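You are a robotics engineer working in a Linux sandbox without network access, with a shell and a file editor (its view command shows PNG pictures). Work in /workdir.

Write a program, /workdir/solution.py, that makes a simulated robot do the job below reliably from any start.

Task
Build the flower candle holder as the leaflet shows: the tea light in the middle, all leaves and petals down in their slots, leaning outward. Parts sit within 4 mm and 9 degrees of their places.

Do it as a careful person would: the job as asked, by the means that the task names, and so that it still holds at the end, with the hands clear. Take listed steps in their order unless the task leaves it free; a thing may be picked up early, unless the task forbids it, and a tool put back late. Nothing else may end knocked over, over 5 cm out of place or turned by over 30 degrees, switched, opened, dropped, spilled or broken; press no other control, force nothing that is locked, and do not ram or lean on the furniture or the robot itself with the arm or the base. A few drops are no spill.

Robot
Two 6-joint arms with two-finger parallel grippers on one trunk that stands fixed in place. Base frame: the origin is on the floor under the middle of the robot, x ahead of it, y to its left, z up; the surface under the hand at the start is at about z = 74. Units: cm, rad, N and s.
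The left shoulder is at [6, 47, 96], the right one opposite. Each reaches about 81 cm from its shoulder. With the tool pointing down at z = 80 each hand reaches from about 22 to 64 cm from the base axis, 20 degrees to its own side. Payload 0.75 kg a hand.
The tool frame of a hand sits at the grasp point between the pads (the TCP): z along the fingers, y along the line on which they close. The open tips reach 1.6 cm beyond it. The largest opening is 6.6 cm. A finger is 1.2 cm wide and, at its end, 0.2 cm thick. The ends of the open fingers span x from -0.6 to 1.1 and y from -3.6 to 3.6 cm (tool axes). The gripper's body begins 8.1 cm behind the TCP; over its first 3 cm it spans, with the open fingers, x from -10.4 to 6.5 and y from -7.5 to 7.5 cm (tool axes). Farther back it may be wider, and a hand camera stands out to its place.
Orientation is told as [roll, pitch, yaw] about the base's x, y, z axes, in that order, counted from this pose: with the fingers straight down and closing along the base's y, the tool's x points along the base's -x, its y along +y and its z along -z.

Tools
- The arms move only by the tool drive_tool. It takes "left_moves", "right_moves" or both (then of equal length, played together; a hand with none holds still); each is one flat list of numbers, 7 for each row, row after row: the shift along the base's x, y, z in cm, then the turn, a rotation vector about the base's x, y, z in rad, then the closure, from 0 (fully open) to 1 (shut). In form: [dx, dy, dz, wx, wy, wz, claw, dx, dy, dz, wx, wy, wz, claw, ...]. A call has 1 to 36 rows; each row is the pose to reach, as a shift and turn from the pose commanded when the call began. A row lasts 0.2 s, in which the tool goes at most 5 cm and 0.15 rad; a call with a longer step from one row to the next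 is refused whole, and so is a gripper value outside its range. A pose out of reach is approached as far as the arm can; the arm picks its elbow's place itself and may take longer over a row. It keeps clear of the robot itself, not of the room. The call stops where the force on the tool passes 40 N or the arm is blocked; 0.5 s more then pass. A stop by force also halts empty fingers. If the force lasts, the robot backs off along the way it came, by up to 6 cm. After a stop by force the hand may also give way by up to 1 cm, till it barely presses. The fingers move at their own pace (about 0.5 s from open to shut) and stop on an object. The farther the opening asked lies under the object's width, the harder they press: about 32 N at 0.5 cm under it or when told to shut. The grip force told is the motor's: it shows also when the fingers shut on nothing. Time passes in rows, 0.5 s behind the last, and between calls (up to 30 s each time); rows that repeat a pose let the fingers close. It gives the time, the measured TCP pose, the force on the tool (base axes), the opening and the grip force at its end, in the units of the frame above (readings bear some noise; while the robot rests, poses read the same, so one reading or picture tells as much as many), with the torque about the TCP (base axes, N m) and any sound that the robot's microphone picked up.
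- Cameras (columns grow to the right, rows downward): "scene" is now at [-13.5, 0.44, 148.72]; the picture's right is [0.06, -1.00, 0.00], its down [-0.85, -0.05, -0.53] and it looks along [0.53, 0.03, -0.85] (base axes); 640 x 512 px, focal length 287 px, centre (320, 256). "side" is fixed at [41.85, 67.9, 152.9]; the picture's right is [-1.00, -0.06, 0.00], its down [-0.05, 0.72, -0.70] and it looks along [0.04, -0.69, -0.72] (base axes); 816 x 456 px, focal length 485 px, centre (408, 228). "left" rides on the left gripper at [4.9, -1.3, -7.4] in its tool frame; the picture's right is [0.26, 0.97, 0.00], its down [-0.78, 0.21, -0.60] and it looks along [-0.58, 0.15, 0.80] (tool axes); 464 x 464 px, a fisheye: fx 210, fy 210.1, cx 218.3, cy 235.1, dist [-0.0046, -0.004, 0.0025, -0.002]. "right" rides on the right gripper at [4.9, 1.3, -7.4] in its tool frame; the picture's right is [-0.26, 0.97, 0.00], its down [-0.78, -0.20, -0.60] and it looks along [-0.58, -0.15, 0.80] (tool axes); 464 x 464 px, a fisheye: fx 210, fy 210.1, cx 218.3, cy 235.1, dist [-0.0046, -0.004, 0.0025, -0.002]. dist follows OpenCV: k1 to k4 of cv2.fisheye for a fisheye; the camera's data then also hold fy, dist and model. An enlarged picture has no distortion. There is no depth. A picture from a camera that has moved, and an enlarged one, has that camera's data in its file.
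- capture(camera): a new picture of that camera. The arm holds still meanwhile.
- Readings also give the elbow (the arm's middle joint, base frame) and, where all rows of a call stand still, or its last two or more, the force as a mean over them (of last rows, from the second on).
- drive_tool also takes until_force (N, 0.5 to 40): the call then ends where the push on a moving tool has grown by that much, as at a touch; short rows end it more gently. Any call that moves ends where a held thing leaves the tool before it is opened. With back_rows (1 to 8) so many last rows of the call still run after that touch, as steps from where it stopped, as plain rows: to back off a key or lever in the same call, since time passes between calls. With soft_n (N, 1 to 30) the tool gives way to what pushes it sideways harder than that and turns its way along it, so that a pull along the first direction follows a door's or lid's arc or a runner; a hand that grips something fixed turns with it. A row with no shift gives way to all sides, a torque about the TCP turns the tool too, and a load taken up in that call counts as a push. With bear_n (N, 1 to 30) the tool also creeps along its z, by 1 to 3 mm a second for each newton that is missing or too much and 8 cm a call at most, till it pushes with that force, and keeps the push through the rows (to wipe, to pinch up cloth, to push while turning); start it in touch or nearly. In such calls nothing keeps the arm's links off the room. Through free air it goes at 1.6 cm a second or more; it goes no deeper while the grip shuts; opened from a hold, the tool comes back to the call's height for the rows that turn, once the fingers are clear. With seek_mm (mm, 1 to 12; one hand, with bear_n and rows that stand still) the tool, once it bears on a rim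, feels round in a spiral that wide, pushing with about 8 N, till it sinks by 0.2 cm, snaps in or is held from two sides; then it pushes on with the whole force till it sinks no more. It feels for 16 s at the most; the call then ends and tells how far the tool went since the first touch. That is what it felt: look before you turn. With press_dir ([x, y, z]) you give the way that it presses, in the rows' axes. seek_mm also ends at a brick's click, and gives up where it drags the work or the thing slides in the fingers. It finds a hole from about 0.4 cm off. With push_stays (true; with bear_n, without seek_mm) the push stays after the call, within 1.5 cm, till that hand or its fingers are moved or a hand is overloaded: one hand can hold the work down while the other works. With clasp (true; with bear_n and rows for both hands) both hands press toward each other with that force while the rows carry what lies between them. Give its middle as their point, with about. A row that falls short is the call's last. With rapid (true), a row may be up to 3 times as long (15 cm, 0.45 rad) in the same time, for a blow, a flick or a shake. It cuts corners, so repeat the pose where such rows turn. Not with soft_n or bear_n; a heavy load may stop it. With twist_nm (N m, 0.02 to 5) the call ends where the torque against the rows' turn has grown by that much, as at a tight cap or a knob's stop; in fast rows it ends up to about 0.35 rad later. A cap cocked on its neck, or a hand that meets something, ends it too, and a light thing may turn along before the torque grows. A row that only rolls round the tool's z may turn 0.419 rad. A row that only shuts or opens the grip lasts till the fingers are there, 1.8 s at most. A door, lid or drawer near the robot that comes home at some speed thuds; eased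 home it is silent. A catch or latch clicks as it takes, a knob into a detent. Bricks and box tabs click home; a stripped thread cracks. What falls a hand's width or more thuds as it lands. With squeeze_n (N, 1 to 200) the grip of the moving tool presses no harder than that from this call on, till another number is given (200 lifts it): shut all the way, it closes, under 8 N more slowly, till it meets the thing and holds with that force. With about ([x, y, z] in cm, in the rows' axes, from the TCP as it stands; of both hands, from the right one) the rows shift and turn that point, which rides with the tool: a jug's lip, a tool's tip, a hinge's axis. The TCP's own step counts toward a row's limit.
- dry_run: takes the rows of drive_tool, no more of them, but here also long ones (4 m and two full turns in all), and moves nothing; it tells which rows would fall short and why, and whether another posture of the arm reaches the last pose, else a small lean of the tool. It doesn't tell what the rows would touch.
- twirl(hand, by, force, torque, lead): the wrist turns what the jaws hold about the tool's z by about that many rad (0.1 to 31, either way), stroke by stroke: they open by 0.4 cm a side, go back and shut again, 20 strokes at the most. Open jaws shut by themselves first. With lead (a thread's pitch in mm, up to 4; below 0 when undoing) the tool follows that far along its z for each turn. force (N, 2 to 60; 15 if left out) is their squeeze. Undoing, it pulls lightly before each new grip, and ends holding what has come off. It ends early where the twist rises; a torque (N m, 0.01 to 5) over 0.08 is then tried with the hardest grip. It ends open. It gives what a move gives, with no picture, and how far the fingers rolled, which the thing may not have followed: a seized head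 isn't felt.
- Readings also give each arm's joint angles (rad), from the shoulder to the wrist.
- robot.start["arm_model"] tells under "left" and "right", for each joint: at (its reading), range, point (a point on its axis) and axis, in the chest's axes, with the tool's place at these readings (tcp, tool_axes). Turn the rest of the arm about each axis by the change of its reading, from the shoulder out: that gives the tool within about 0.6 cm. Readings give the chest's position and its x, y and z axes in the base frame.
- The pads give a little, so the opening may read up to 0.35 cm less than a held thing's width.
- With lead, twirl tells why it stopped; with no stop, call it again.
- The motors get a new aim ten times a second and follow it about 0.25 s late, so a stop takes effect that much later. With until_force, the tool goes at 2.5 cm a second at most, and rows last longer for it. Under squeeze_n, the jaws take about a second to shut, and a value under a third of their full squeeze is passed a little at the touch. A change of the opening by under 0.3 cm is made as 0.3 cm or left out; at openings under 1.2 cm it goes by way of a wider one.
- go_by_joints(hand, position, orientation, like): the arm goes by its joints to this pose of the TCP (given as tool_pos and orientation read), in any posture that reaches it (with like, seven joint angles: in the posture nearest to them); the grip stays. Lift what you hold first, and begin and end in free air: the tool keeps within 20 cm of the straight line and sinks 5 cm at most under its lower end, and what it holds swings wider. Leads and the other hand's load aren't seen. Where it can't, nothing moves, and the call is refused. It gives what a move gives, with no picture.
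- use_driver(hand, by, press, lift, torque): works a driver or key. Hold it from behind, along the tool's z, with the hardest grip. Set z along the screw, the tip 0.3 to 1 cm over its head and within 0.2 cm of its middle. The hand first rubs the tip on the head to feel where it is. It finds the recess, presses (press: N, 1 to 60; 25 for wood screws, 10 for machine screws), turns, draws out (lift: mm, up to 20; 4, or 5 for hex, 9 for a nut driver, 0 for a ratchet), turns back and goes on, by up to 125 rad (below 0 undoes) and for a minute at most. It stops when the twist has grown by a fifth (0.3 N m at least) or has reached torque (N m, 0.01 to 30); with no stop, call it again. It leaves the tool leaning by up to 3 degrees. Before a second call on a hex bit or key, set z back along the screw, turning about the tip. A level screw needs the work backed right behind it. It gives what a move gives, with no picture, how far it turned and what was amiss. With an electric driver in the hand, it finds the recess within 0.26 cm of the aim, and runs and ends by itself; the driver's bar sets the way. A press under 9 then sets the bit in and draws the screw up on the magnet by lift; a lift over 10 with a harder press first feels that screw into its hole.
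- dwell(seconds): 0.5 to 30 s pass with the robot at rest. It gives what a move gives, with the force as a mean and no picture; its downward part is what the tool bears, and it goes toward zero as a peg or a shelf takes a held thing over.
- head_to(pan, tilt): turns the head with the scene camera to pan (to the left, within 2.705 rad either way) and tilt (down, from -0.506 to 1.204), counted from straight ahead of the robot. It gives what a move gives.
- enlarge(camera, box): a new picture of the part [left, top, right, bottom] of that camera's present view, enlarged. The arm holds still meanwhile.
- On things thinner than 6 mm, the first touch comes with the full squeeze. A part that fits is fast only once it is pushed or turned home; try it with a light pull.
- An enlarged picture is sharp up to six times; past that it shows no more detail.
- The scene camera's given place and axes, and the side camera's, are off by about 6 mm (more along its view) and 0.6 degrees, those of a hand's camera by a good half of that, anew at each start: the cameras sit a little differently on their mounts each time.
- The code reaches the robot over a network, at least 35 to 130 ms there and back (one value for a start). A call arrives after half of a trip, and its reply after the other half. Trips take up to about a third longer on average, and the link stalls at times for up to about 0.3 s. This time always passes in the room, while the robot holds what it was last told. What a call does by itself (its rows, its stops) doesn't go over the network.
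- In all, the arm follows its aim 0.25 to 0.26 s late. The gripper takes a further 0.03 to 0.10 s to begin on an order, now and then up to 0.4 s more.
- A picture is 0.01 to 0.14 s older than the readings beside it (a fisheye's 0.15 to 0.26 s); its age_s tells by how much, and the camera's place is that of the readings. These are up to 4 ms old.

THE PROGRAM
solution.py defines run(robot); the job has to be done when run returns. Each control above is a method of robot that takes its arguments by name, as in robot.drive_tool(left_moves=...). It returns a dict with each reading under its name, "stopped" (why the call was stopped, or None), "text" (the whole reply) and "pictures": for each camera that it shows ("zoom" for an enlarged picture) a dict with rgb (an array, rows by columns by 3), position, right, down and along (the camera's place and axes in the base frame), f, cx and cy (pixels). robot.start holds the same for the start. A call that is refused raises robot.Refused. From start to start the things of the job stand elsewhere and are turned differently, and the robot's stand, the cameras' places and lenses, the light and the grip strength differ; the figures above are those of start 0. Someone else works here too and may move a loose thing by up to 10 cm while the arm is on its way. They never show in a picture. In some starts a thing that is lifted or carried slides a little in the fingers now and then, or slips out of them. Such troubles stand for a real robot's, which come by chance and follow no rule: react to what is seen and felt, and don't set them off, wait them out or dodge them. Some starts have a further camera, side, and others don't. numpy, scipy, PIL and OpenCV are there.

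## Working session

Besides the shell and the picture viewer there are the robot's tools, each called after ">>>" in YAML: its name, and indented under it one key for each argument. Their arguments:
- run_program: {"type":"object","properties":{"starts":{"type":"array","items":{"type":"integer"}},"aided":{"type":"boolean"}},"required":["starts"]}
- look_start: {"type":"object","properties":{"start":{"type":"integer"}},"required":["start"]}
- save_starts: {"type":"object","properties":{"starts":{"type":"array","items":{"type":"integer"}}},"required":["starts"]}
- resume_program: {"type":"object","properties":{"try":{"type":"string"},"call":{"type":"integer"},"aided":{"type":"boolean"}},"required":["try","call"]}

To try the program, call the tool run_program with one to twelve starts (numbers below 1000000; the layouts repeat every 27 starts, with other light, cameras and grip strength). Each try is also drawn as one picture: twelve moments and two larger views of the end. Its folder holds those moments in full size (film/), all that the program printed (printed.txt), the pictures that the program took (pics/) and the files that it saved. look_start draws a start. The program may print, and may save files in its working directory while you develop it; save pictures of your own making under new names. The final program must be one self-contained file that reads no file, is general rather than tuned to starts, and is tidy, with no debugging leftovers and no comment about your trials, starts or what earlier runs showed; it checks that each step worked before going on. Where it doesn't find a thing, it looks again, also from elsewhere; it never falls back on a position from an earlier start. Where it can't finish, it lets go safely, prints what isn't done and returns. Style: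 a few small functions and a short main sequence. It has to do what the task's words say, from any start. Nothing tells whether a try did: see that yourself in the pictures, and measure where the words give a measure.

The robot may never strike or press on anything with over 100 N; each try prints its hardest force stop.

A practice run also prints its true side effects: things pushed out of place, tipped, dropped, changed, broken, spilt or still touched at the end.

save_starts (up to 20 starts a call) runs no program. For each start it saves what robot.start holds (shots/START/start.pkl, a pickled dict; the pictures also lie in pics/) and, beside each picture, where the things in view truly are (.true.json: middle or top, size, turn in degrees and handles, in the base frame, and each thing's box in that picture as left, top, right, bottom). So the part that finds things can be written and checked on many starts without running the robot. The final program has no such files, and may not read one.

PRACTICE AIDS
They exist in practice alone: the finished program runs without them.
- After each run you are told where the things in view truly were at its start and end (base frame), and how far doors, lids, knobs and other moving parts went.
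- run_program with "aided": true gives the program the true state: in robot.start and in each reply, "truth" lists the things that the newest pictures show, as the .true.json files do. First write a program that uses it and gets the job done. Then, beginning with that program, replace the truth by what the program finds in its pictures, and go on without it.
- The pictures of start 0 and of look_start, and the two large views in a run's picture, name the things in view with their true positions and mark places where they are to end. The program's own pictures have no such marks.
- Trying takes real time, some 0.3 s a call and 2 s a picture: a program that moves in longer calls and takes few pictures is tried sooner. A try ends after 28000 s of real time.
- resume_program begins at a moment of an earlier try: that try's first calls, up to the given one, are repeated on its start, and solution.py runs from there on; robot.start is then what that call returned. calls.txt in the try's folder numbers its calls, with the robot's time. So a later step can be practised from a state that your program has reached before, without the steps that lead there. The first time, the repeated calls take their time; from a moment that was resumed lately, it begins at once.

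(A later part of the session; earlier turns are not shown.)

```bash
cd /workdir; cat src/f_pick.py src/h_place.py
```

```text
# ---------------------------------------------------------------- grips

# 'hold' is the tool's pose in the gripped thing's frame.
Grip = namedtuple('Grip', 'cost hold width')
FINGERTIP, PAD, CAMERA = np.array([(0.3, 0.0, 1.58), (0.25, 0.0, 1.1), (4.9, 0.0, -7.4)])
BODY = box((-10.4, 6.5), (-7.5, 7.5), (-20.0, -8.1))
GRIP_PLAY, BLADE_THICKNESS = 1.7, 0.6


def bearing(arm, place):
    return np.degrees(np.arctan2(*(place - arm.shoulder)[1::-1]))


def tip_at(place, azimuth, pitch):
    """The tool's pose with the middle of its fingertips at a place."""
    return aim(place, azimuth, pitch) @ pose(-FINGERTIP)


def pinching(middle, width):
    """The tool's pose that has both pads on a thing's edges, given with its origin midway between them."""
    return middle @ pose((0, 0, width / 2 * abs(middle[1, 2])) - PAD)


def lean_of(tool):
    """How far the fingers lean from straight down toward x, in degrees."""
    return (np.degrees(np.arctan2(tool[0, 2], -tool[2, 2])) + 110) % 360 - 110


def placing_grips(part):
    """Grips with which a thing can be put in: on a blade's edges where it is widest, on the light's upper half."""
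    if part is LIGHT:
        return [Grip((pitch / 15) ** 2 + (turn / 90) ** 2,
                     tip_at((0, 0, 0.5 * np.sin(np.radians(pitch)) - 0.8), turn, pitch), part.width)
                for turn in range(-90, 91, 15) for pitch in range(6, 46, 3)]
    return [Grip((pitch - 22) ** 2 / 100 + roll ** 2 / 80 + twist ** 2 / 150,
                 pinching(aim(part.waist, 0, pitch, roll, twist), part.width), part.width)
            for pitch in range(10, 39, 4) for roll in (0, -8, 8, -15, 15) for twist in (0, -7, 7, -14, 14)]


def fetching_grips(part):
    """Grips across a thing's waist or tab from all round, rated by how well it shows and can be laid down."""
    pinches = [(part.waist, part.width, roll) for roll in (0, -8, 8)]
    pinches += [(TAB_MIDDLE, part.tab, roll) for roll in (0, -12, 12, -24, 24) if part is not LIGHT]
    grips = []
    for (point, width, roll), pitch, twist in itertools.product(pinches, range(-180, 180, 8), (0, np.pi)):
        hold = pinching(aim(point, 0, pitch) @ pose(turn=(np.radians(roll), 0, 0)) @ pose(turn=(0, 0, twist)), width)
        lean, hidden = lean_of(part.rests[0] @ hold) * np.cos(twist), -apply(inverse(hold), part.waist)[0]
        if part is not LIGHT or apply(hold, CAMERA)[2] > 2.5:  # the tea light is known by its wax
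            grips.append(Grip(roll ** 2 / 200 + max(0, hidden) + max(0, -lean - 30, lean - 50) / 10, hold, width))
    return grips


def face_grips(part):
    """Grips on the two faces of a blade's outer half, for one that leans on its edge."""
    outward = part.solid[-1] * (1, 0, 1) - part.waist
    blade = pose(part.waist + outward / 3, (0, np.arctan2(outward[0], outward[2]), 0))
    return [Grip(3 + roll ** 2 / 200, blade @ aim((0, 0, 0), azimuth, pitch, roll) @ pose(-PAD), BLADE_THICKNESS)
            for azimuth in (-90, 90) for pitch in range(-180, 180, 10) for roll in (0, -12, 12) if part is not LIGHT]


PLACING_GRIPS = {part.name: placing_grips(part) for part in KIT}
FETCHING_GRIPS = {part.name: fetching_grips(part) + face_grips(part) for part in KIT}


def crowding(tool, obstacles, width, floor=TABLE_TOP):
    """The cost of nearing obstacles or the floor, for a gripper whose wedge-shaped fingers close on a width."""
    x, y, z = apply(inverse(tool), obstacles).T
    y, back, opening = np.abs(y), FINGERTIP[2] - z, min(FULL_OPENING, width + GRIP_PLAY)
    fingers = np.max([-back, back - 10, np.abs(x - 0.3) - 0.6 - 0.15 * back,
                      width / 2 - y, 0.92 * (y - opening / 2 - 0.2) - 0.4 * back], 0).min()
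    body = np.max([z + 7.2, np.abs(x + 2) - 8.5, y - 7.5], 0).min()
    tips, underside = (apply(tool, points)[..., 2].min() - floor for points in (fingertips(opening).pieces, BODY))
    return 15 * min(0, fingers - 0.7) ** 2 + 20 * min(0, tips) ** 2 + 4 * min(0, body - 2, underside - 2) ** 2


def facing(arm, seat, hold):
    """The round tea light's seat, turned so that the hand points away from its shoulder."""
    return upright(seat[:3, 3], np.radians(bearing(arm, seat[:3, 3]) + 180) - heading(hold))


def seat_strain(arm, part, seat, hold):
    """How awkward it is to bring a hold to a seat, which may turn out to lie a little differently."""
    if part is LIGHT:
        return arm.strain_near(pose((seat[:3, 3] - arm.shoulder) * (0.035, 0.035, 0)) @ facing(arm, seat, hold) @ hold)
    turned = [min(12, arm.strain(seat @ pose(turn=(0, -0.09, yaw)) @ hold)) for yaw in (-0.11, 0.11)]
    return (arm.strain_near(seat @ hold) + np.mean(turned)) / 2


# ---------------------------------------------------------------- taking things

def stands(where):
    return where[2, 2] > 0.95


def lowest_point(part, where):
    return apply(where, part.solid)[:, 2].min()


def see_loose(view, part, guess, radius):
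    """The pose of a thing that lies or stands within a radius of a guess."""
    if part is LIGHT:
        shape, slack, lowest = part.shape, (5, 5, 0.1), -np.inf
    elif stands(guess):
        shape, slack, lowest = blade_of(part), (3, 1.2, 2), 0.3
    else:
        shape, slack, lowest = part.shape, (2.5 + radius,) * 3, -np.inf
    reaches = (0.8, 0.6) * (radius > 1) + (0.4, 0.3, 0.2, 0.1, 0.05)
    start = slide_onto(view, shape, guess, radius)
    where, share = fit([view], [shape], start, (*slack, 3, 3, 3), reaches, part.waist, lowest=lowest)
    trace('loose', where, share=share, moved=(where - guess)[:3, 3], view=view, shapes=[shape])
    if share < 0.45:
        raise Trouble(f'the {part.name} is not where it was')
    return where


def see_held(part, guess, views, lowest=-np.inf):
    """The pose of a held part, which may have swung between the pads; it doesn't show below 'lowest'."""
    slack, tries = (2, 3, 2, .2, .2, .2), []
    for swing in (0, 15, -15, 30, -30):
        start = guess @ swung(swing, part.waist)
        tries.append(fit(views[:1], [part.shape], start, slack, (0.4, 0.3, 0.2, 0.1), part.waist, lowest=lowest))
        if tries[-1][1] > 0.75:
            break
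    where, share = max(tries, key=lambda found: found[1] + 0.15 * (found is tries[0]))
    trace('  held', None, share=share, tries=len(tries), rel=inverse(guess @ pose(part.waist)) @ where @ pose(part.waist), view=views[0], shapes=[part.shape], pose=where)
    if share < 0.45:
        raise Trouble(f'the {part.name} has shifted in the fingers')
    return fit(views, [part.shape], where, slack, (0.1, 0.05, 0.03), part.waist, lowest=lowest)[0]


class Picking:
    """A thing about to be taken; the hand's camera keeps its pose, 'where', up to date."""

    def __init__(self, arm, flower, clutter, part, where):
        self.arm, self.flower, self.clutter, self.part, self.where = arm, flower, clutter, part, where
        if part is LIGHT and stands(where):
            self.where = upright(where[:3, 3], np.radians(bearing(arm, where[:3, 3])))

    @property
    def obstacles(self):
        return np.vstack([self.clutter, self.flower.solid])

    def best(self, grips, seat=None):
        """Cost and grip of the easiest way to take the thing, and to bring it to a seat if one is given."""
        arm, obstacles, floor, best = self.arm, self.obstacles, lowest_point(self.part, self.where), (np.inf, None)
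        for grip in sorted(grips, key=lambda grip: grip.cost):
            tool, cost = self.where @ grip.hold, grip.cost
            if cost < best[0] and tool[2, 2] < -0.6:
                cost += arm.strain_near(tool) + arm.reluctance(tool)
                cost += 4 * (1 + tool[2, 2]) if seat is None else seat_strain(arm, self.part, seat, grip.hold)
                if cost < best[0]:
                    cost += crowding(tool, obstacles, grip.width, floor)
                    best = min(best, (cost, grip), key=lambda option: option[0])
        return best

    def approach(self, grip, gap, radius):
        """Brings the fingers to a gap short of their grip, and looks again."""
        tool = self.where @ grip.hold @ pose((0, 0, -gap))
        self.arm.travel(tool) if gap > 5 else self.arm.move(tool, 1.5 if gap else 1)
        self.where = see_loose(self.flower.hidden_in(self.arm.look()), self.part, self.where, radius)

    def grip(self, grips, seat=None):
        """Closes in on the thing with the best of some grips and shuts the fingers."""
        grip = self.best(grips, seat)[1]
        if grip is None:
            raise Trouble(f'the {self.part.name} is out of reach')
        try:
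            self.close_in(grip, grips, seat)
        except Trouble:
            self.arm.missed.append(self.where @ grip.hold)
            raise

    def close_in(self, grip, grips, seat):
        arm = self.arm
        arm.open(grip.width + GRIP_PLAY)
        self.approach(grip, 7, 5)
        alike = [other for other in grips if other.width == grip.width and angle_between(other.hold, grip.hold) < 0.5]
        grip = self.best(alike, seat)[1] or grip
        trace('plan', None, cost=self.best([grip], seat)[0], hand=arm.hand, width=grip.width, lean=lean_of(self.part.rests[0] @ grip.hold), slope=np.degrees(np.arccos(-(self.where @ grip.hold)[2, 2])), roll=np.degrees(np.arcsin(grip.hold[1, 2])), flip=grip.hold[1, 1] < 0, crowd=crowding(self.where @ grip.hold, self.obstacles, grip.width, lowest_point(self.part, self.where)))
        self.approach(grip, 3, 1.5)
        for _ in range(3):
            self.approach(grip, 0, 0.6)
            if np.abs(inverse(self.where @ grip.hold) @ arm.tool)[:3, 3].max() < 0.15:
                break
        trace('grip', inverse(self.where @ grip.hold) @ arm.tool)
        arm.grasp(self.part, self.where, grip.width)
        if grip.width == self.part.tab:  # the pads set a tab square
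            arm.hold = aim(TAB_MIDDLE, 0, lean_of(grip.hold), 0, 180 * (grip.hold[1, 1] < 0)) @ pose(-PAD)

    def take(self, grips, seat=None):
        self.grip(grips, seat)
        self.draw_out() if stands(self.where) and self.part is not LIGHT else self.lift()

    def lift(self):
        """Lifts the thing, first shifting it out from under anything that overhangs it."""
        obstacles, points = KDTree(self.obstacles), apply(self.where, self.part.solid)

        def cost(shift):
            way = [shift * share + (0, 0, 0.5) for share in (0.5, 1)] + [shift + (0, 0, up) for up in range(1, 7)]
            gaps = np.array([obstacles.query(points + step)[0].min() for step in way])
            return np.sum(np.maximum(0, 0.7 - gaps)) + 0.1 * np.linalg.norm(shift)

        shift, start = min([np.zeros(3), *circle(2, 0, 12), *circle(4, 0, 12)], key=cost), self.arm.tool
        trace('out', None, shift=shift, cost=cost(shift), straight=cost(np.zeros(3)))
        for height in (0.5, 4)[not shift.any():]:
            self.arm.move_joints(self.arm.solve(pose(shift + (0, 0, height)) @ start), 0.7)

    def draw_out(self):
        """Sets a gripped part straight in its slot, where it would jam otherwise, and lifts it clear."""
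        arm, part = self.arm, self.part
        standing, tab = arm.held, box((-TAB_THICKNESS / 2,), (-0.3, 0, 0.3), (-0.5, -0.7, -0.9))
        for lean in (-3, -5, -1, -4):
            straight = standing @ swung(lean, TAB_MIDDLE) @ arm.hold
            arm.move(straight, 0.3, free=False)
            arm.move(raised(straight, 2.5), 0.4, free=False)
            for _ in range(2):
                trace('lift', None, rise=arm.tool[2, 3] - straight[2, 3], width=arm.opening)
                view = arm.look()
                if np.mean(view.classes_at(apply(see_held(part, arm.held, [view]), tab)) == part.colour) > 0.7:
                    return
                trace('jam')
                arm.wiggle()
        arm.move(straight, 0.3)
        arm.open()
        raise Trouble(f'the {part.name} is stuck in its slot')


# ---------------------------------------------------------------- putting things in

class Placing:
    """A held thing on its way into its seat, both followed by the hand's camera."""

    def __init__(self, arm, flower, part, number):
        self.arm, self.flower, self.part, self.slot = arm, flower, part, part.slots[number]
        if part is LIGHT:
            self.slot = inverse(flower.level) @ facing(arm, flower.level @ self.slot, arm.hold)
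        arm.travel(raised(flower.level @ self.slot, part.depth + 5) @ arm.hold)
        view = arm.look()
        arm.hold = inverse(see_held(part, arm.held, [view])) @ arm.tool
        view.hide(part.shape, arm.held, 1)
        flower.find(view, 4)

    @property
    def offset(self):
        """The held thing's pose relative to its seat."""
        return inverse(self.flower.pose @ self.slot) @ self.arm.held

    def look(self):
        views = [self.arm.look()]
        views.append(self.arm.look_closely(views[0], apply(self.arm.held, (0, 0, -0.8))))
        self.flower.track(views)
        lowest = 0.1 - (inverse(self.flower.pose) @ self.arm.held)[2, 3]
        self.arm.hold = inverse(see_held(self.part, self.arm.held, views, lowest)) @ self.arm.tool
        trace('OFFSET', self.offset, end=apply(self.offset, (0, 0, -self.part.depth - self.slot[2, 3])))

    def go(self, place, pace, free=True):
        """Brings the thing to a place relative to its seat.

        The wrist's true tilt is not quite the read one, so the base looks tilted while the arm's shifts stay level.
        """
        goal = self.flower.pose @ self.slot @ pose(place)
        shift = (goal - self.arm.held)[:3, 3]
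        drift = pose(np.cross(np.cross(self.flower.pose[:3, 2], (0, 0, 1)), shift))
        self.flower.pose = drift @ self.flower.pose
        self.arm.move(drift @ goal @ self.arm.hold, pace, free)

    @property
    def lower_end(self):
        """Where the thing's lower end is, from the middle of the seat's mouth."""
        return apply(self.offset, (0, 0, -self.part.depth))

    @property
    def entered(self):
        return self.lower_end[2] < -0.3

    def enter(self):
        """Feels for the seat with light touches, aiming off by what they miss, till the lower end is in."""
        depth, lead = self.part.depth, np.array([0.03, 0.0])
        self.go((*lead, depth + 1.5), 1)
        self.look()
        for _ in range(8):
            self.go((*lead, depth + 0.7), 0.5)
            self.look()
            self.go((*lead, depth - 0.45), 0.3, free=False)
            self.look()
            lead = (lead - 0.5 * self.lower_end[:2]).clip(-0.25, 0.25)
            if not self.entered and np.hypot(*self.lower_end[:2]) < 0.16:
                trace('wiggle')
                self.arm.lean(0.6)
                self.arm.wiggle()
                self.look()
            if self.entered:
                return
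            trace('miss')
            self.arm.move(raised(self.arm.tool, 0.6), 0.5)
        raise Trouble(f'the {self.part.name} does not go in')

    def push_home(self):
        for force in (1,) if self.part is LIGHT else (1, 2.5, 4):
            trace('push', None, force=force)
            self.go((0, 0, 0), 0.3, free=False)
            self.arm.lean(force)
            if force > 2:
                self.arm.wiggle()
            self.look()
            if not self.entered:
                raise Trouble(f'the {self.part.name} has come out again')
            if self.offset[2, 3] < 0.12:
                return


def check_seated(view, flower, part, number):
    """Counts a seat as filled if the picture shows its thing down in it."""
    seat = flower.pose @ part.slots[number]
    where, share = fit([view], [part.shape], seat @ SLOUCH, (2, 3, 1, .02, .02, .5), (.6, .4, .3, .2, .1, .05),
                       TAB_MIDDLE, lowest=0.3 - part.slots[number][2, 3])
    off = inverse(seat) @ where
    trace('SEATED', off, share=share, view=view, shapes=[part.shape], pose=where)
    if share < 0.6 or off[2, 3] > 0.3 or off[2, 2] < np.cos(np.radians(8)):
        raise Trouble(f'the {part.name} is not quite in')
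    flower.filled[part.name].add(number)


def put_in(arm, flower, part, number):
    placing = Placing(arm, flower, part, number)
    placing.enter()
    try:
        placing.push_home()
    finally:
        if placing.entered:
            arm.release(part.width)
            view = arm.look()
            flower.track([view])
            check_seated(view, flower, part, number)
```

```bash
cd /workdir; cat src/e_find.py src/j_stray.py; cut -c1-170 runs/056_start324/calls.txt | sed -n 150,215p | tr '\n' ';'
```

```text
# ---------------------------------------------------------------- finding things

CELL = 0.25
MAP = np.stack(np.meshgrid(np.arange(17, 80, CELL), np.arange(-62, 62, CELL), indexing='ij'), -1)
Survey = namedtuple('Survey', 'base stock strays clutter')
TABLE_MIDDLE = np.array([42.0, 0.0, BASE_TOP])
ROBOT_FRONT = box((17.5,), np.arange(-56, 57, 2), (76, 80, 84))
LYING_HEIGHT, FARTHEST = TABLE_TOP + 1.4, 68
LEAFLET_SLOPE = np.array([0.45, 0.0, 1.0])


def map_at(height):
    return np.dstack([MAP, np.full(MAP.shape[:2], height)])


def from_above(view, height):
    """The picture's colour classes on a map of the table at a given height."""
    return view.classes_at(map_at(height))


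def share_in_ring(classes, colours, inner, outer):
    offsets = np.arange(-int(outer / CELL), int(outer / CELL) + 1) * CELL
    radius = np.hypot(offsets[:, None], offsets)
    ring = ((radius >= inner) & (radius <= outer)).astype(np.float32)
    return cv2.filter2D(np.isin(classes, colours).astype(np.float32), -1, ring / ring.sum())


def peak(scores, height, least, near, radius):
    scores = np.where(np.linalg.norm(MAP - near[:2], axis=2) < radius, scores, -np.inf)
    if scores.max() < least:
        return None
    return np.r_[MAP[np.unravel_index(scores.argmax(), scores.shape)], height]


def spot_base(view, colours, near, radius, least):
    top = from_above(view, BASE_TOP)
    scores = (share_in_ring(top, colours, 0, BASE_RADIUS) - 2 * share_in_ring(top, [CLOTH], 0, BASE_RADIUS - 0.8)
              - 2 * share_in_ring(top, [CREAM], BASE_RADIUS + 0.7, BASE_RADIUS + 3))
    return peak(scores, BASE_TOP, least, near, radius)


def spot_light(view, height, near, radius):
    return peak(share_in_ring(from_above(view, height), [WAX], 0, LIGHT_RADIUS), height, 0.35, near, radius)


def patches(cells, least, most):
    """Middles of the connected patches of a map with an area between two limits, the nearest to the robot first."""
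    count, blobs = cv2.connectedComponents(cv2.morphologyEx(cells.astype(np.uint8), cv2.MORPH_OPEN, np.ones((3, 3))))
    found = [MAP[blobs == blob] for blob in range(1, count)]
    return sorted((np.r_[patch.mean(0), LYING_HEIGHT] for patch in found
                   if least < len(patch) * CELL ** 2 < most and patch[:, 0].mean() < FARTHEST), key=tuple)


def leaflet_cells(view):
    """The part of the map that shows the leaflet, which stands at its far end."""
    pale = (from_above(view, LYING_HEIGHT) == CREAM).astype(np.uint8)
    cells = np.zeros_like(pale)
    for contour in cv2.findContours(cv2.morphologyEx(pale, cv2.MORPH_OPEN, np.ones((3, 3))), cv2.RETR_EXTERNAL,
                                    cv2.CHAIN_APPROX_NONE)[0]:
        if contour[:, 0, 1].max() == len(MAP) - 1:
            cv2.fillConvexPoly(cells, cv2.convexHull(contour), 1)
    return cells > 0


def spot_strays(view, first, part, base):
    """Places of loose things of a kind, the leaflet's pictures aside. A hand's picture counts for the near half only.

    A tea light whose wax doesn't show is sought among what has changed since the first picture from the same place.
    """
    top = from_above(view, LYING_HEIGHT)
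    found = patches((top == part.colour) & ~leaflet_cells(view), 2, 80)
    if np.linalg.norm((view.camera - first.camera)[:3, 3]) > 1:
        return [place for place in found if place[0] < FAR_EDGE + 4]
    if found or part is not LIGHT:
        return found
    now, before = (sample(each.rgb, each.project(map_at(LYING_HEIGHT))) for each in (view, first))
    changed = (np.abs(now - before).max(2) > 25) & ~np.isin(top, (CLOTH, FINGER, UNSEEN))
    return patches(changed & (np.linalg.norm(MAP - base[:2], axis=2) > BASE_RADIUS + 1), 2, 30)


def shows(view, part, where):
    return np.mean(view.classes_at(apply(where, part.face)) == part.colour)


def bare(view, part, where):
    """How much of the table or the base shows where a thing would be."""
    return np.mean(np.isin(view.classes_at(apply(where, part.face)), (CLOTH, CREAM)))


def spot_stock(view, part):
    """Poses of the parts of one kind that stand in their stand."""
    top = from_above(view, STAND_TOP)
    wood = cv2.morphologyEx((top == WOOD).astype(np.uint8), cv2.MORPH_OPEN, np.ones((3, 3), np.uint8))
    count, blobs = cv2.connectedComponents(cv2.dilate(wood, np.ones((9, 9), np.uint8)) | (top == part.colour))
    best = []
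    for blob in range(1, count):
        cells = MAP[(blobs == blob) & (wood == 1)]
        if len(cells) * CELL ** 2 < 60:
            continue
        middle, (length, width), angle = cv2.minAreaRect(cells.astype(np.float32))
        for turn in (0, 180):
            stand = upright((*middle, STAND_TOP), np.radians(angle + turn + 90 * (length > width)))
            places = [stand @ pose((*slot, 0)) @ SLOUCH for slot in STAND_SLOTS]
            best = max(best, [place for place in places if shows(view, part, place) > 0.4],
                       key=lambda found: sum(shows(view, part, place) for place in found))
    return best


def fixtures(view, first):
    """Points on the robot's front, the stands and the leaflet."""
    wood = cv2.morphologyEx((from_above(view, STAND_TOP) == WOOD).astype(np.uint8), cv2.MORPH_OPEN, np.ones((5, 5)))
    leaflet = map_at(TABLE_TOP)[::6, ::6][(leaflet_cells(view) & leaflet_cells(first))[::6, ::6]]
    return np.vstack([ROBOT_FRONT, map_at(STAND_TOP)[::3, ::3][wood[::3, ::3] > 0]]
                     + [leaflet + height * LEAFLET_SLOPE for height in range(1, 23, 3)])


def survey(view, first, flower, tries):
    """Where things lie, roughly, as a picture of the whole table shows them; None if the base doesn't show.

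    A part that seems to stand in its stand counts as a loose one once two tries to take it there have failed.
    """
    middle = flower.spot(view, TABLE_MIDDLE, 28, 0.1)
    if middle is None:
        return None
    base, clutter, stock, strays = upright(middle, heading(flower.pose)), [fixtures(view, first)], {}, {}
    standing = {part.name: spot_stock(view, part) if part is not LIGHT else [] for part in KIT}
    for part in KIT:
        for place in standing[part.name] + [base @ part.slots[k] @ SLOUCH for k in flower.filled[part.name]]:
            view.hide(part.shape, place, 4)
    for part in KIT:
        stock[part.name] = [place for place in standing[part.name] if tries(place[:3, 3]) < 2]
        clutter += [apply(place, part.solid[::2]) for place in stock[part.name]]
        strays[part.name] = [place[:3, 3] + (2, 0, 0) for place in standing[part.name] if tries(place[:3, 3]) >= 2]
        if flower.empty(part):
            strays[part.name] += spot_strays(view, first, part, middle)
    trace('survey', None, base=middle, stock=[len(v) for v in stock.values()], strays=[np.round(v)[:, :2].tolist() if v else 0 for v in strays.values()], view=view)
    return Survey(middle, stock, strays, np.vstack(clutter))


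class Flower:
    """The base as last seen, and which of its seats are filled."""

    def __init__(self):
        self.pose = pose(TABLE_MIDDLE)
        self.filled = {part.name: set() for part in KIT}

    def empty(self, part):
        return [k for k in range(len(part.slots)) if k not in self.filled[part.name]]

    @property
    def level(self):
        """The base's pose for planning, flat on the table whatever the last picture's tilt."""
        return upright((*self.pose[:2, 3], BASE_TOP), heading(self.pose))

    @property
    def solid(self):
        """Points on the base and on the things that are in."""
        base = [circle(radius, 0, int(8 * radius)) for radius in np.arange(BASE_RADIUS, 1, -0.8)]
        parts = [apply(part.slots[k] @ SLOUCH, part.solid) for part in KIT for k in self.filled[part.name]]
        return apply(self.pose, np.vstack([*base, circle(BASE_RADIUS, -1.2), *parts]))

    def shapes(self):
        """The rim and the empty slots, then the parts that are in."""
        return [RIM] + [slot_shape(part, self.empty(part)) for part in (LEAF, PETAL)] + [
            placed(blade_of(part), part.slots[k] @ SLOUCH) for part in (LEAF, PETAL) for k in self.filled[part.name]]

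    def spot(self, view, near, radius, least):
        """The base's rough place in a picture, or None. The tea light marks it best, if that is in and shows."""
        light = None if self.empty(LIGHT) else spot_light(view, BASE_TOP + LIGHT.slots[0][2, 3], near, radius)
        if light is not None:
            return np.r_[light[:2], BASE_TOP]
        colours = [CREAM, WAX] + [part.colour for part in KIT if self.filled[part.name]]
        return spot_base(view, colours, near, radius, least)

    def evidence(self, view, where):
        """How well the empty and the filled slots show, were the base at a given pose."""
        return sum(shows(view, part, where @ slot) if k in self.filled[part.name] else
                   np.mean(view.classes_at(apply(where @ slot, slab(0.15, part.tab - 0.5, (0,)))) == DARK)
                   for part in (LEAF, PETAL) for k, slot in enumerate(part.slots))

    def find(self, view, radius):
        """Looks for the base within a radius of where it was, turned any way."""
        middle = self.spot(view, self.pose[:3, 3], radius, -0.1)
        found = self.level if middle is None else upright(middle, heading(self.pose))
        rings = [RIM] + [placed(LIGHT.shape, LIGHT.slots[k]) for k in self.filled[LIGHT.name]]
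        found = fit([view], rings, found, (1, 1, 0.1, 3, 3, 1), (1.5, 1.2, 0.9, 0.6, 0.4, 0.2))[0]
        yaw = max(np.radians(range(-180, 180, 2)),
                  key=lambda turn: self.evidence(view, found @ pose(turn=(0, 0, turn))) - 0.5 * abs(turn))
        found, share = fit([view], self.shapes(), found @ pose(turn=(0, 0, yaw)), (2, 2, 4, 1, 1, 1),
                           (0.4, 0.3, 0.2, 0.1, 0.05))
        trace('base', found, share=share, moved=(found - self.pose)[:3, 3], yaw=np.degrees(yaw), view=view, shapes=self.shapes())
        if share < 0.4:
            raise Trouble('the base is not clearly seen')
        self.pose = found

    def hidden_in(self, view):
        """Blanks out the leaves and petals that are in, wherever they show in a picture."""
        found, share = fit([view], self.shapes(), self.level, (3, 3, 3, 1.5, 1.5, 1.5), (1.5, 1.2, .9, .6, .4, .2))
        if share > 0: trace('  flower', found, share=share, moved=(found - self.pose)[:3, 3])
        if share > 0.5:
            self.pose = found
        for part in (LEAF, PETAL):
            for k in self.filled[part.name]:
                view.hide(part.shape, self.pose @ part.slots[k] @ SLOUCH, 4)
        return view

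    def track(self, views):
        """Follows the base through a small move of the camera."""
        found, share = fit(views[:1], self.shapes(), self.pose, (1, 1, 1, 1, 1, 1), (0.5, 0.3, 0.2, 0.1))
        trace('  track', None, share=share, rel=inverse(self.pose) @ found, view=views[0], shapes=self.shapes(), pose=found)
        if share < 0.4:
            raise Trouble('the base is no longer where it was')
        self.pose = fit(views, self.shapes()[:3], found, (.1, .1, .2, .1, .1, .03), (0.1, 0.05, 0.03))[0]

# ---------------------------------------------------------------- things that lie loose

LAYING_SQUEEZE = 10


def reach_to(arms, place):
    return max(np.linalg.norm((place - arm.shoulder)[:2]) for arm in arms)


def gap_to(points, place):
    return np.linalg.norm((points - place)[:, :2], axis=1).min()


def see_lying(view, part, near):
    """The pose of a loose thing, from among all the ways in which it may lie near a place."""
    def cover(where):
        template = template_of(view, part.shape, where)
        return np.sum(template * inside - 0.5 * (template > 0) * outside)

    def settle(start):
        slid = slide_onto(view, part.shape, start, 4)
        sight = apply(slid, part.waist) - view.camera[:3, 3]
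        return slide_onto(view, part.shape, pose(sight * (start - slid)[2, 3] / min(sight[2], -3)) @ slid, 1)

    inside, outside = np.isin(view.classes, part.shape.inside), np.isin(view.classes, part.shape.outside)
    rests = part.rests + [pose(-part.waist * (1, 1, 0))] * (part is not LIGHT)
    starts = [upright((*near[:2], floor), yaw) @ rest for rest in rests
              for floor, yaw in zip(itertools.cycle((TABLE_TOP, BASE_TOP)), np.radians(range(0, 360, 10)))]
    if part is LIGHT:
        starts = [start for start in starts if apply(inverse(start), view.camera[:3, 3])[2] > 2]
    starts = sorted(map(settle, starts), key=cover, reverse=True)
    slack = (10, 10, 0.1 if part is LIGHT else 10, 2, 2, 2)
    fits = [fit([view], [part.shape], start, slack, (.8, .6, .4, .3, .2, .1, .05), part.waist) for start in starts[:12]]
    where, share = max(fits, key=lambda found: found[1] + cover(found[0]) / max(1, cover(starts[0]))
                       + 0.2 * min(0, lowest_point(part, found[0]) - TABLE_TOP + 0.5))
    trace('lying', where, share=share, tilt=np.degrees(np.arccos(where[2, 2])), roll=np.degrees(np.arcsin(where[2, 1])), low=lowest_point(part, where), view=view, shapes=[part.shape])
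    if share < 0.55:
        raise Trouble(f'the {part.name} is not clearly seen')
    return where


def look_for(arm, flower, part, near, obstacles):
    """Looks at a place from above, and from other sides if the thing doesn't show clearly."""
    def cost(tool):
        sight = np.linspace(near, apply(tool, CAMERA), 10)[2:]
        blocked = np.mean(np.linalg.norm(sight[:, None] - obstacles, axis=2).min(1) < 2)
        return (arm.strain(tool) + crowding(tool, obstacles, FULL_OPENING) + 10 * (1 + tool[2, 2]) + 6 * blocked
                + 0.2 * abs(arm.solve(tool)[5]))

    tools = [aim(near, bearing(arm, near) + turn, pitch) @ pose((0, 0, -back))
             for turn in range(-150, 151, 30) for pitch in (8, 16, 26, 36) for back in (7, 10)]
    costs = np.array([cost(tool) for tool in tools]) + np.resize((0, 1), len(tools))
    arm.open()
    for _ in range(4):
        if costs.min() == np.inf:
            break
        tool = tools[costs.argmin()]
        arm.travel(tool)
        try:
            return see_lying(flower.hidden_in(arm.look()), part, near)
        except Trouble:
            costs += [3 * (1 + other[:3, 0] @ tool[:3, 0]) for other in tools]
    raise Trouble(f'no {part.name} at {near[:2].round()}')


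def lies_ready(part, where):
    """Whether a thing lies the way from which it can be taken to be put in."""
    return where[2, :3] @ part.rests[0][2, :3] > np.cos(np.radians(22))


def laying_path(part, rest, hold):
    """Tool poses that lay a held thing down in a way of resting, at the origin.

    If the hand can't lean that far, the thing's end is drawn over the table so that it swings between the pads.
    """
    way, pinch, where, tools = np.sign(lean_of(rest @ hold)), apply(hold, PAD), rest, []
    while len(tools) < 20:
        for swing in range(0, 240, 3):
            tool = where @ swung(way * swing, pinch) @ hold
            if apply(tool, BODY)[:, 2].min() > 2.5 and abs(lean_of(tool)) < 72:
                break
        tools.insert(0, pose((way * 0.5 * len(tools), 0, 0)) @ tool)
        if swing == 0:
            break
        turned = swung(way * 8, (0, 0, 0)) @ where
        edge = part.solid[apply(turned, part.solid)[:, 2].argmin()]
        where = pose(apply(where, edge) * (1, 1, 0) - apply(turned, edge)) @ turned
    return tools


def tipped(part, rest, hold, slope):
    """The tool's pose that brings a held thing as near to a way of resting as it can at a given slope (degrees)."""
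    fingers = (rest @ hold)[:3, 2]
    axis, excess = np.cross(fingers, (0, 0, -1)), max(0, np.arccos(-fingers[2].clip(-1, 1)) - np.radians(slope))
    where = pose(turn=excess * axis / (np.linalg.norm(axis) + 1e-9)) @ rest
    return raised(where, -lowest_point(part, where)) @ hold


def laying_paths(part, hold):
    """Ways to lay a held thing down, the most useful first. A blade held by its faces is rolled onto its back."""
    if part is not LIGHT and abs(hold[1, 1]) < 0.7:
        paths = [[tipped(part, part.rests[1], hold, 38)]]
    else:
        paths = sorted((laying_path(part, rest, hold) for rest in part.rests[:2]), key=lambda path: max(len(path), 10))
    return paths + [[tipped(part, aim((0, 0, 0), 0, 10) @ inverse(hold), hold, 10)]]


def free_place(arm, tools, obstacles):
    """A pose on the table about which the arm can take some tool poses with ease, or None."""
    def remoteness(spot):
        return (max(0, 13 - gap_to(obstacles, spot)) + 0.3 * max(0, abs(reach_to([arm], spot) - 38) - 6)
                + 0.05 * np.linalg.norm(spot - arm.tool[:3, 3]))

    def cost(place):
        strain = sum(arm.strain_near(place @ tool) for tool in tools) + remoteness(place[:3, 3]) / 4
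        return strain if strain == np.inf else strain + sum(crowding(place @ tool, obstacles, 5, 0) for tool in tools)

    spots = sorted(box(range(31, 47, 3), range(-44, 45, 4), (TABLE_TOP,)), key=remoteness)[:10]
    place = min((upright(spot, yaw) for spot in spots for yaw in np.radians(range(0, 360, 15))), key=cost)
    return place if cost(place) < np.inf else None


def lay_down(arm, obstacles):
    """Lays the held thing on a free part of the table: ready to be taken or, failing that, ready to be turned."""
    again = aim((0, 0, 2.5), 0, 10 if arm.part is LIGHT else -38)
    for path in laying_paths(arm.part, arm.hold):
        place = free_place(arm, [path[0], path[len(path) // 2], path[-1], again], obstacles)
        if place is not None:
            break
    else:
        raise Trouble(f'there is no room for the {arm.part.name}')
    trace('lay', place, lean=lean_of(arm.part.rests[0] @ arm.hold), steps=len(path), first=lean_of(path[0]), last=lean_of(path[-1]), rest=round(float(np.degrees(np.arccos((path[-1] @ inverse(arm.hold))[2, 2])))))
    arm.travel(raised(place, 1.5) @ path[0])
    if len(path) > 1:
        arm.squeeze(LAYING_SQUEEZE)
    for tool in path[1:]:
        arm.move(raised(place, 0.8) @ tool, 0.7, free=False)
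        trace('  laying', None, width=arm.opening, force=arm.reading[arm.hand + '_force'][2], z=(arm.tool - place @ tool)[2, 3], snap=snap(arm))
    arm.touch_down()
    trace('  laid', None, z=(arm.tool - place @ path[-1])[2, 3], snap=snap(arm))
    arm.open(arm.opening + 1.5)
    up_along_pads = (0, 0, 1) - arm.tool[2, 1] * arm.tool[:3, 1]
    arm.move(pose(4 * up_along_pads) @ arm.tool, 1)
    return np.r_[place[:2, 3], LYING_HEIGHT]
150 267.2 s enlarge;151 267.3 s enlarge;152 269.7 s drive_tool;153 269.8 s enlarge;154 269.9 s enlarge;155 271.8 s drive_tool;156 273.4 s drive_tool;157 273.5 s enlarge;158 273.6 s enlarge;159 276.2 s drive_tool;160 276.3 s enlarge;161 276.4 s enlarge;162 278.4 s drive_tool;163 280.0 s drive_tool;164 280.1 s enlarge;165 280.2 s enlarge;166 282.4 s drive_tool;167 282.4 s enlarge;168 282.6 s enlarge;169 284.3 s drive_tool;170 285.9 s drive_tool;171 286.0 s enlarge;172 286.1 s enlarge;173 287.9 s drive_tool;174 289.3 s drive_tool;175 291.7 s drive_tool;176 291.8 s enlarge;177 293.5 s drive_tool;178 294.3 s go_by_joints;179 296.5 s drive_tool;180 300.9 s drive_tool;181 301.7 s go_by_joints;182 301.8 s enlarge;183 303.7 s drive_tool;184 304.5 s go_by_joints;185 306.1 s drive_tool;186 306.9 s go_by_joints;187 306.9 s enlarge;188 308.9 s drive_tool;189 309.6 s go_by_joints;190 311.3 s drive_tool;191 312.1 s go_by_joints;192 312.2 s enlarge;193 314.2 s drive_tool;194 315.0 s go_by_joints;195 316.6 s drive_tool;196 317.3 s go_by_joints;197 317.4 s enlarge;198 319.3 s drive_tool;199 320.1 s go_by_joints;200 321.7 s drive_tool;201 322.5 s go_by_joints;202 322.6 s enlarge;203 324.5 s drive_tool;204 325.3 s go_by_joints;205 326.9 s drive_tool;206 327.7 s go_by_joints;207 327.8 s enlarge;208 329.7 s drive_tool;209 330.4 s go_by_joints;210 332.0 s drive_tool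;211 332.8 s go_by_joints;212 332.9 s enlarge;213 334.8 s drive_tool;214 335.6 s go_by_joints;215 337.2 s drive_tool;
```

```bash
cd /workdir; cat src/c_vision.py; cat dev/mk.sh; cat dev/strip.py; ls dev
```

```text
# ---------------------------------------------------------------- pictures

class View:
    """An enlarged picture with its camera and a colour class for every pixel."""

    def __init__(self, picture, gain=1.0, mount=(0, 0, 0)):
        axes = np.array([picture['right'], picture['down'], picture['along']]).T
        self.camera = frame(axes, picture['position']) @ pose(mount)
        self.focal, self.centre = picture['f'], np.array([picture['cx'], picture['cy']])
        self.rgb = cv2.GaussianBlur((picture['rgb'] * gain).astype(np.float32), (0, 0), 0.7)
        self.classes = classify(self.rgb)

    def depth(self, points):
        return np.maximum(apply(inverse(self.camera), points)[..., 2], 0.5)

    def project(self, points):
        local = apply(inverse(self.camera), points)
        return self.centre + self.focal * local[..., :2] / np.maximum(local[..., 2:], 0.5)

    def classes_at(self, points):
        return sample(self.classes, self.project(points), cv2.INTER_NEAREST)

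    def hide(self, shape, where, margin):
        """Blanks out a thing that is accounted for, with a margin in pixels."""
        self.classes[cv2.dilate(outline(self, shape, where)[2], np.ones((2 * margin + 1,) * 2)) > 0] = UNSEEN


def sample(image, pixels, how=cv2.INTER_LINEAR):
    found = cv2.remap(image, np.atleast_2d(pixels[..., 0]).astype(np.float32),
                      np.atleast_2d(pixels[..., 1]).astype(np.float32), how)
    return found.reshape(pixels.shape[:-1] + image.shape[2:])


def warmth_of(rgb):
    return (rgb[..., 0] - rgb[..., 2]) / (rgb.max(-1) + 15)


def classify(rgb):
    red, green, blue = rgb.transpose(2, 0, 1)
    top, warmth = rgb.max(2), warmth_of(rgb)
    scale = top + 15
    rules = [(GREEN, (green - np.maximum(red, blue) > 0.1 * scale) & (top > 30)),
             (PINK, (red - green > 0.13 * scale) & (blue - green > -0.04 * scale) & (top > 50)),
             (DARK, top < 52),
             (WAX, warmth > 0.58),
             (CLOTH, warmth < -0.04),
             (DARK, top < 0.68 * cv2.dilate(top, np.ones((9, 9), np.uint8))),
             (WOOD, warmth > 0.28)]
    classes = np.select([test for _, test in rules], [name for name, _ in rules], CREAM).astype(np.uint8)
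    blobs = cv2.connectedComponents(((top < 52) & (classes == DARK)).astype(np.uint8))[1]
    from_border = np.setdiff1d(np.r_[blobs[-1], blobs[:, 0], blobs[:, -1]], 0)
    classes[np.isin(blobs, from_border)] = FINGER
    return classes


def white_balance(view):
    """Channel gains that give the table cloth its usual blue."""
    grid = box(np.arange(28, 62, 0.5), np.arange(-45, 45, 0.5), (TABLE_TOP,))
    colours = sample(view.rgb, view.project(grid))
    colours = colours[colours.max(1) > 55]
    warmth = (colours[:, 0] - colours[:, 2]) / colours.max(1)
    cloth = np.median(colours[warmth < np.percentile(warmth, 70)], axis=0)
    return np.array([0.85, 1.0, 1.17]) * cloth[1] / cloth


def outline(view, shape, where):
    """Points of a shape that lie on its outline in a picture, their outward normals there, and its mask."""
    mask = np.zeros(view.classes.shape, np.uint8)
    points, normals = [np.zeros((0, 3))], [np.zeros((0, 2))]
    for piece in shape.pieces:
        pixels = view.project(apply(where, piece)).astype(np.float32)
        first = cv2.convexHull(pixels, returnPoints=False).ravel()
        second = np.roll(first, -1)
        cv2.fillConvexPoly(mask, (pixels[first] * 16).astype(np.int32), 1, shift=4)
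        sides = pixels[second] - pixels[first]
        lengths = np.linalg.norm(sides, axis=1) + 1e-6
        marks = np.arange(1.5, lengths.sum(), max(3, lengths.sum() / 200))
        side = np.searchsorted(np.cumsum(lengths), marks).clip(0, len(sides) - 1)
        left = ((np.cumsum(lengths)[side] - marks) / lengths[side])[:, None]
        points.append(piece[first[side]] * left + piece[second[side]] * (1 - left))
        normals.append(sides[side, ::-1] * (1, -1) / lengths[side, None])
    points, normals = np.vstack(points), np.vstack(normals)
    beyond = view.project(apply(where, points)) + 1.8 * normals
    free = (beyond > 4).all(1) & (beyond < np.array(mask.shape[::-1]) - 5).all(1)
    free[free] = mask[tuple(beyond[free].round().astype(int).T[::-1])] == 0
    return points[free], normals[free], mask


def match_edges(view, shape, where, reach, lowest=-np.inf):
    """Outline points that have a fitting edge within reach (cm): points, normals, edge pixels, number sought."""
    points, normals, _ = outline(view, shape, where)
    points, normals = points[points[:, 2] > lowest], normals[points[:, 2] > lowest]
    if not len(points):
        return points, normals, normals, 0
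    pixels = view.project(apply(where, points))
    span = int(max(2, reach * view.focal / view.depth(apply(where, points)).mean())) + 3
    steps = np.arange(-span, span + 0.1, 0.5)
    lines = pixels[:, None] + steps[:, None] * normals[:, None]
    classes, colours = sample(view.classes, lines, cv2.INTER_NEAREST), sample(view.rgb, lines)
    if shape.by_warmth:
        colours = 350 * warmth_of(colours)[..., None]
    fitting = np.isin(classes[:, :-10], shape.inside) & np.isin(classes[:, 10:], shape.outside)
    slope = np.linalg.norm(np.gradient(colours, axis=1), axis=2)
    strength = slope[:, 5:-5] * fitting * (1 - 0.6 * np.abs(steps[5:-5]) / span)
    near = strength.argmax(1)[:, None] + np.arange(2, 9)
    weights = np.take_along_axis(slope, near, 1) ** 3 + 1e-9
    edges = pixels + normals * ((steps[near] * weights).sum(1) / weights.sum(1))[:, None]
    good = strength.max(1) > 3
    in_sight = good | np.isin(classes[:, 2 * span - 6:2 * span + 7], shape.inside + shape.outside).all(1)
    return points[good], normals[good], edges[good], max(in_sight.sum(), len(points) / 4)


def fit(views, shapes, start, slack, reaches, pivot=(0, 0, 0), prior=None, lowest=-np.inf):
    """The pose at which the shapes lie on the pictures' edges, and the share of their outline that does.

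    slack tells how far it may be from the prior: degrees about and cm along its own axes, at the pivot.
    """
    where, about = start, pose(pivot)
    prior = start if prior is None else prior
    stiffness = 1 / np.r_[np.radians(slack[:3]), slack[3:]]
    for reach in reaches:
        matches = [(view, *match_edges(view, shape, where, reach, lowest)) for view in views for shape in shapes]
        for _ in range(4):
            off = inverse(prior @ about) @ where @ about
            rows, gaps, hits = [np.diag(stiffness)], [-stiffness * np.r_[turn_of(off), off[:3, 3]]], 0
            for view, points, normals, edges, _ in matches:
                pixels = view.project(apply(where, points))
                gap = ((edges - pixels) * normals).sum(1)
                pull = np.stack([((view.project(apply(where, points + step)) - pixels) * normals).sum(1)
                                 for step in 0.01 * np.eye(3)], 1) / 0.01
                tolerance = np.maximum(0.6, reach / 3 * np.linalg.norm(pull, axis=1))
                weight = 0.7 / np.hypot(tolerance, gap)
                rows.append(np.c_[np.cross(points - pivot, pull), pull] * weight[:, None])
                gaps.append(gap * weight)
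                hits += (np.abs(gap) < 1.5 * tolerance).sum()
            step = np.linalg.lstsq(np.vstack(rows), np.concatenate(gaps), rcond=None)[0]
            where = where @ about @ pose(step[3:], step[:3]) @ inverse(about)
    return where, hits / max(1, sum(match[-1] for match in matches))


def template_of(view, shape, where):
    """Rates pixels in a shape's colour: for it where it covers them, against it just outside."""
    mask = outline(view, shape, where)[2]
    return (1.7 * mask - 0.7 * cv2.dilate(mask, np.ones((11, 11), np.uint8))).astype(np.float32)


def slide_onto(view, shape, where, radius):
    """Shifts a pose across the line of sight, by up to radius (cm), to where the picture shows the shape."""
    template = template_of(view, shape, where)
    if not template.any():
        return where
    depth = view.depth(where[:3, 3])
    reach = int(np.clip(radius * view.focal / depth, 1, 200))
    seen = np.pad(np.isin(view.classes, shape.inside), reach).astype(np.float32)
    scores = cv2.matchTemplate(seen, template, cv2.TM_CCORR)
    offsets = np.mgrid[-reach:reach + 1, -reach:reach + 1][::-1].reshape(2, -1).T
    best = offsets[(scores.ravel() * (1 - 0.3 * (offsets ** 2).sum(1) / reach ** 2)).argmax()]
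    return pose(view.camera[:3, :2] @ best * depth / view.focal) @ where

#!/bin/sh
# usage: mk.sh [experiment.py]  -> debug build
cd /workdir; cat src/[a-z]_*.py $(for f in "$@"; do echo dev/$f; done) dev/dbg.py > solution.py; python -m py_compile solution.py
import ast,glob,re,collections
parts=[open(f).read().strip('\n') for f in sorted(glob.glob('/workdir/src/[a-z]_*.py'))]
s='\n\n\n'.join(parts)+'\n'; L=s.split('\n'); drop=set()
def is_trace(n): return isinstance(n,ast.Expr) and isinstance(n.value,ast.Call) and getattr(n.value.func,'id','')=='trace'
for n in ast.walk(ast.parse(s)):
    if is_trace(n): drop|=set(range(n.lineno-1,n.end_lineno))
s='\n'.join(l for i,l in enumerate(L) if i not in drop)
s=re.sub(r'\n{4,}','\n\n\n',s)
open('/workdir/solution.py','w').write(s); T=ast.parse(s)
print(len(s.splitlines()),'lines')
for i,l in enumerate(s.splitlines(),1):
    if len(l)>120 or l!=l.rstrip() or re.search(r'trace|snap|truth|\bopen\(\s*[\'"]',l): print(i,len(l),l)
uses=collections.Counter([n.id for n in ast.walk(T) if isinstance(n,ast.Name) and isinstance(n.ctx,ast.Load)]+[n.attr for n in ast.walk(T) if isinstance(n,ast.Attribute) and isinstance(n.ctx,ast.Load)])
for n in ast.walk(T):
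    if isinstance(n,(ast.FunctionDef,ast.ClassDef)):
        if not uses[n.name] and not n.name.startswith('__'): print('unused def',n.name)
    if isinstance(n,ast.FunctionDef):
        loads={m.id for m in ast.walk(n) if isinstance(m,ast.Name) and isinstance(m.ctx,ast.Load)}
        for v in {m.id for m in ast.walk(n) if isinstance(m,ast.Name) and isinstance(m.ctx,ast.Store)}|{a.arg for a in n.args.args}:
            if v not in loads and v not in('_','self'): print('unused local',n.name,v)
    if isinstance(n,ast.Attribute) and isinstance(n.ctx,ast.Store) and not uses[n.attr]: print('unused attr',n.attr)
for st in T.body:
    if isinstance(st,ast.Assign):
        for m in ast.walk(st):
            if isinstance(m,ast.Name) and isinstance(m.ctx,ast.Store) and not uses[m.id]: print('unused global',m.id)
    if isinstance(st,(ast.Import,ast.ImportFrom)):
        for a in st.names:
            if not uses[a.asname or a.name]: print('unused import',a.name)
import builtins
defined={m.id for m in ast.walk(T) if isinstance(m,ast.Name) and isinstance(m.ctx,ast.Store)}|{m.name for m in ast.walk(T) if isinstance(m,(ast.FunctionDef,ast.ClassDef,ast.ExceptHandler))}|{m.arg for m in ast.walk(T) if isinstance(m,ast.arg)}|{m.asname or m.name for m in ast.walk(T) if isinstance(m,ast.alias)}|set(dir(builtins))
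print('undefined',{m.id for m in ast.walk(T) if isinstance(m,ast.Name)}-defined)
exec(compile(s,'solution','exec'),{})
_e.py
_g.py
_r.py
_r2.py
_r3.py
_r4.py
basefine.py
core.py
crop.py
dbg.py
e1.py
e2.py
e3.py
e4.py
e5.py
e6.py
e7.py
e8.py
e_drop.py
e_first.py
e_light.py
e_light0.py
e_pad.py
e_s2.py
e_s3.py
e_s4.py
e_s5.py
e_s6.py
e_slip.py
e_state.py
e_stray.py
e_view.py
ed.py
fitbase.py
fitfinger.py
fitshape.py
fitshape2.py
fittab.py
grips.py
lab.py
lags.py
land.py
layouts.py
laystat.py
leaf_g.npy
lib.py
load.py
mk.sh
mont.py
moves.py
petal_g.npy
plot.py
shape.py
show.py
show2.py
slides.py
snaps.py
strip.py
summ.py
t.py
t_diff.py
tbase.py
tfind.py
tfind2.py
tjam.py
tlag.py
tly.py
tly2.py
todo.py
tseat.py
tseat2.py
tstand.py
tsurvey.py
ttea.py
twax.py
vis0.py
wb.py
wb2.py
```

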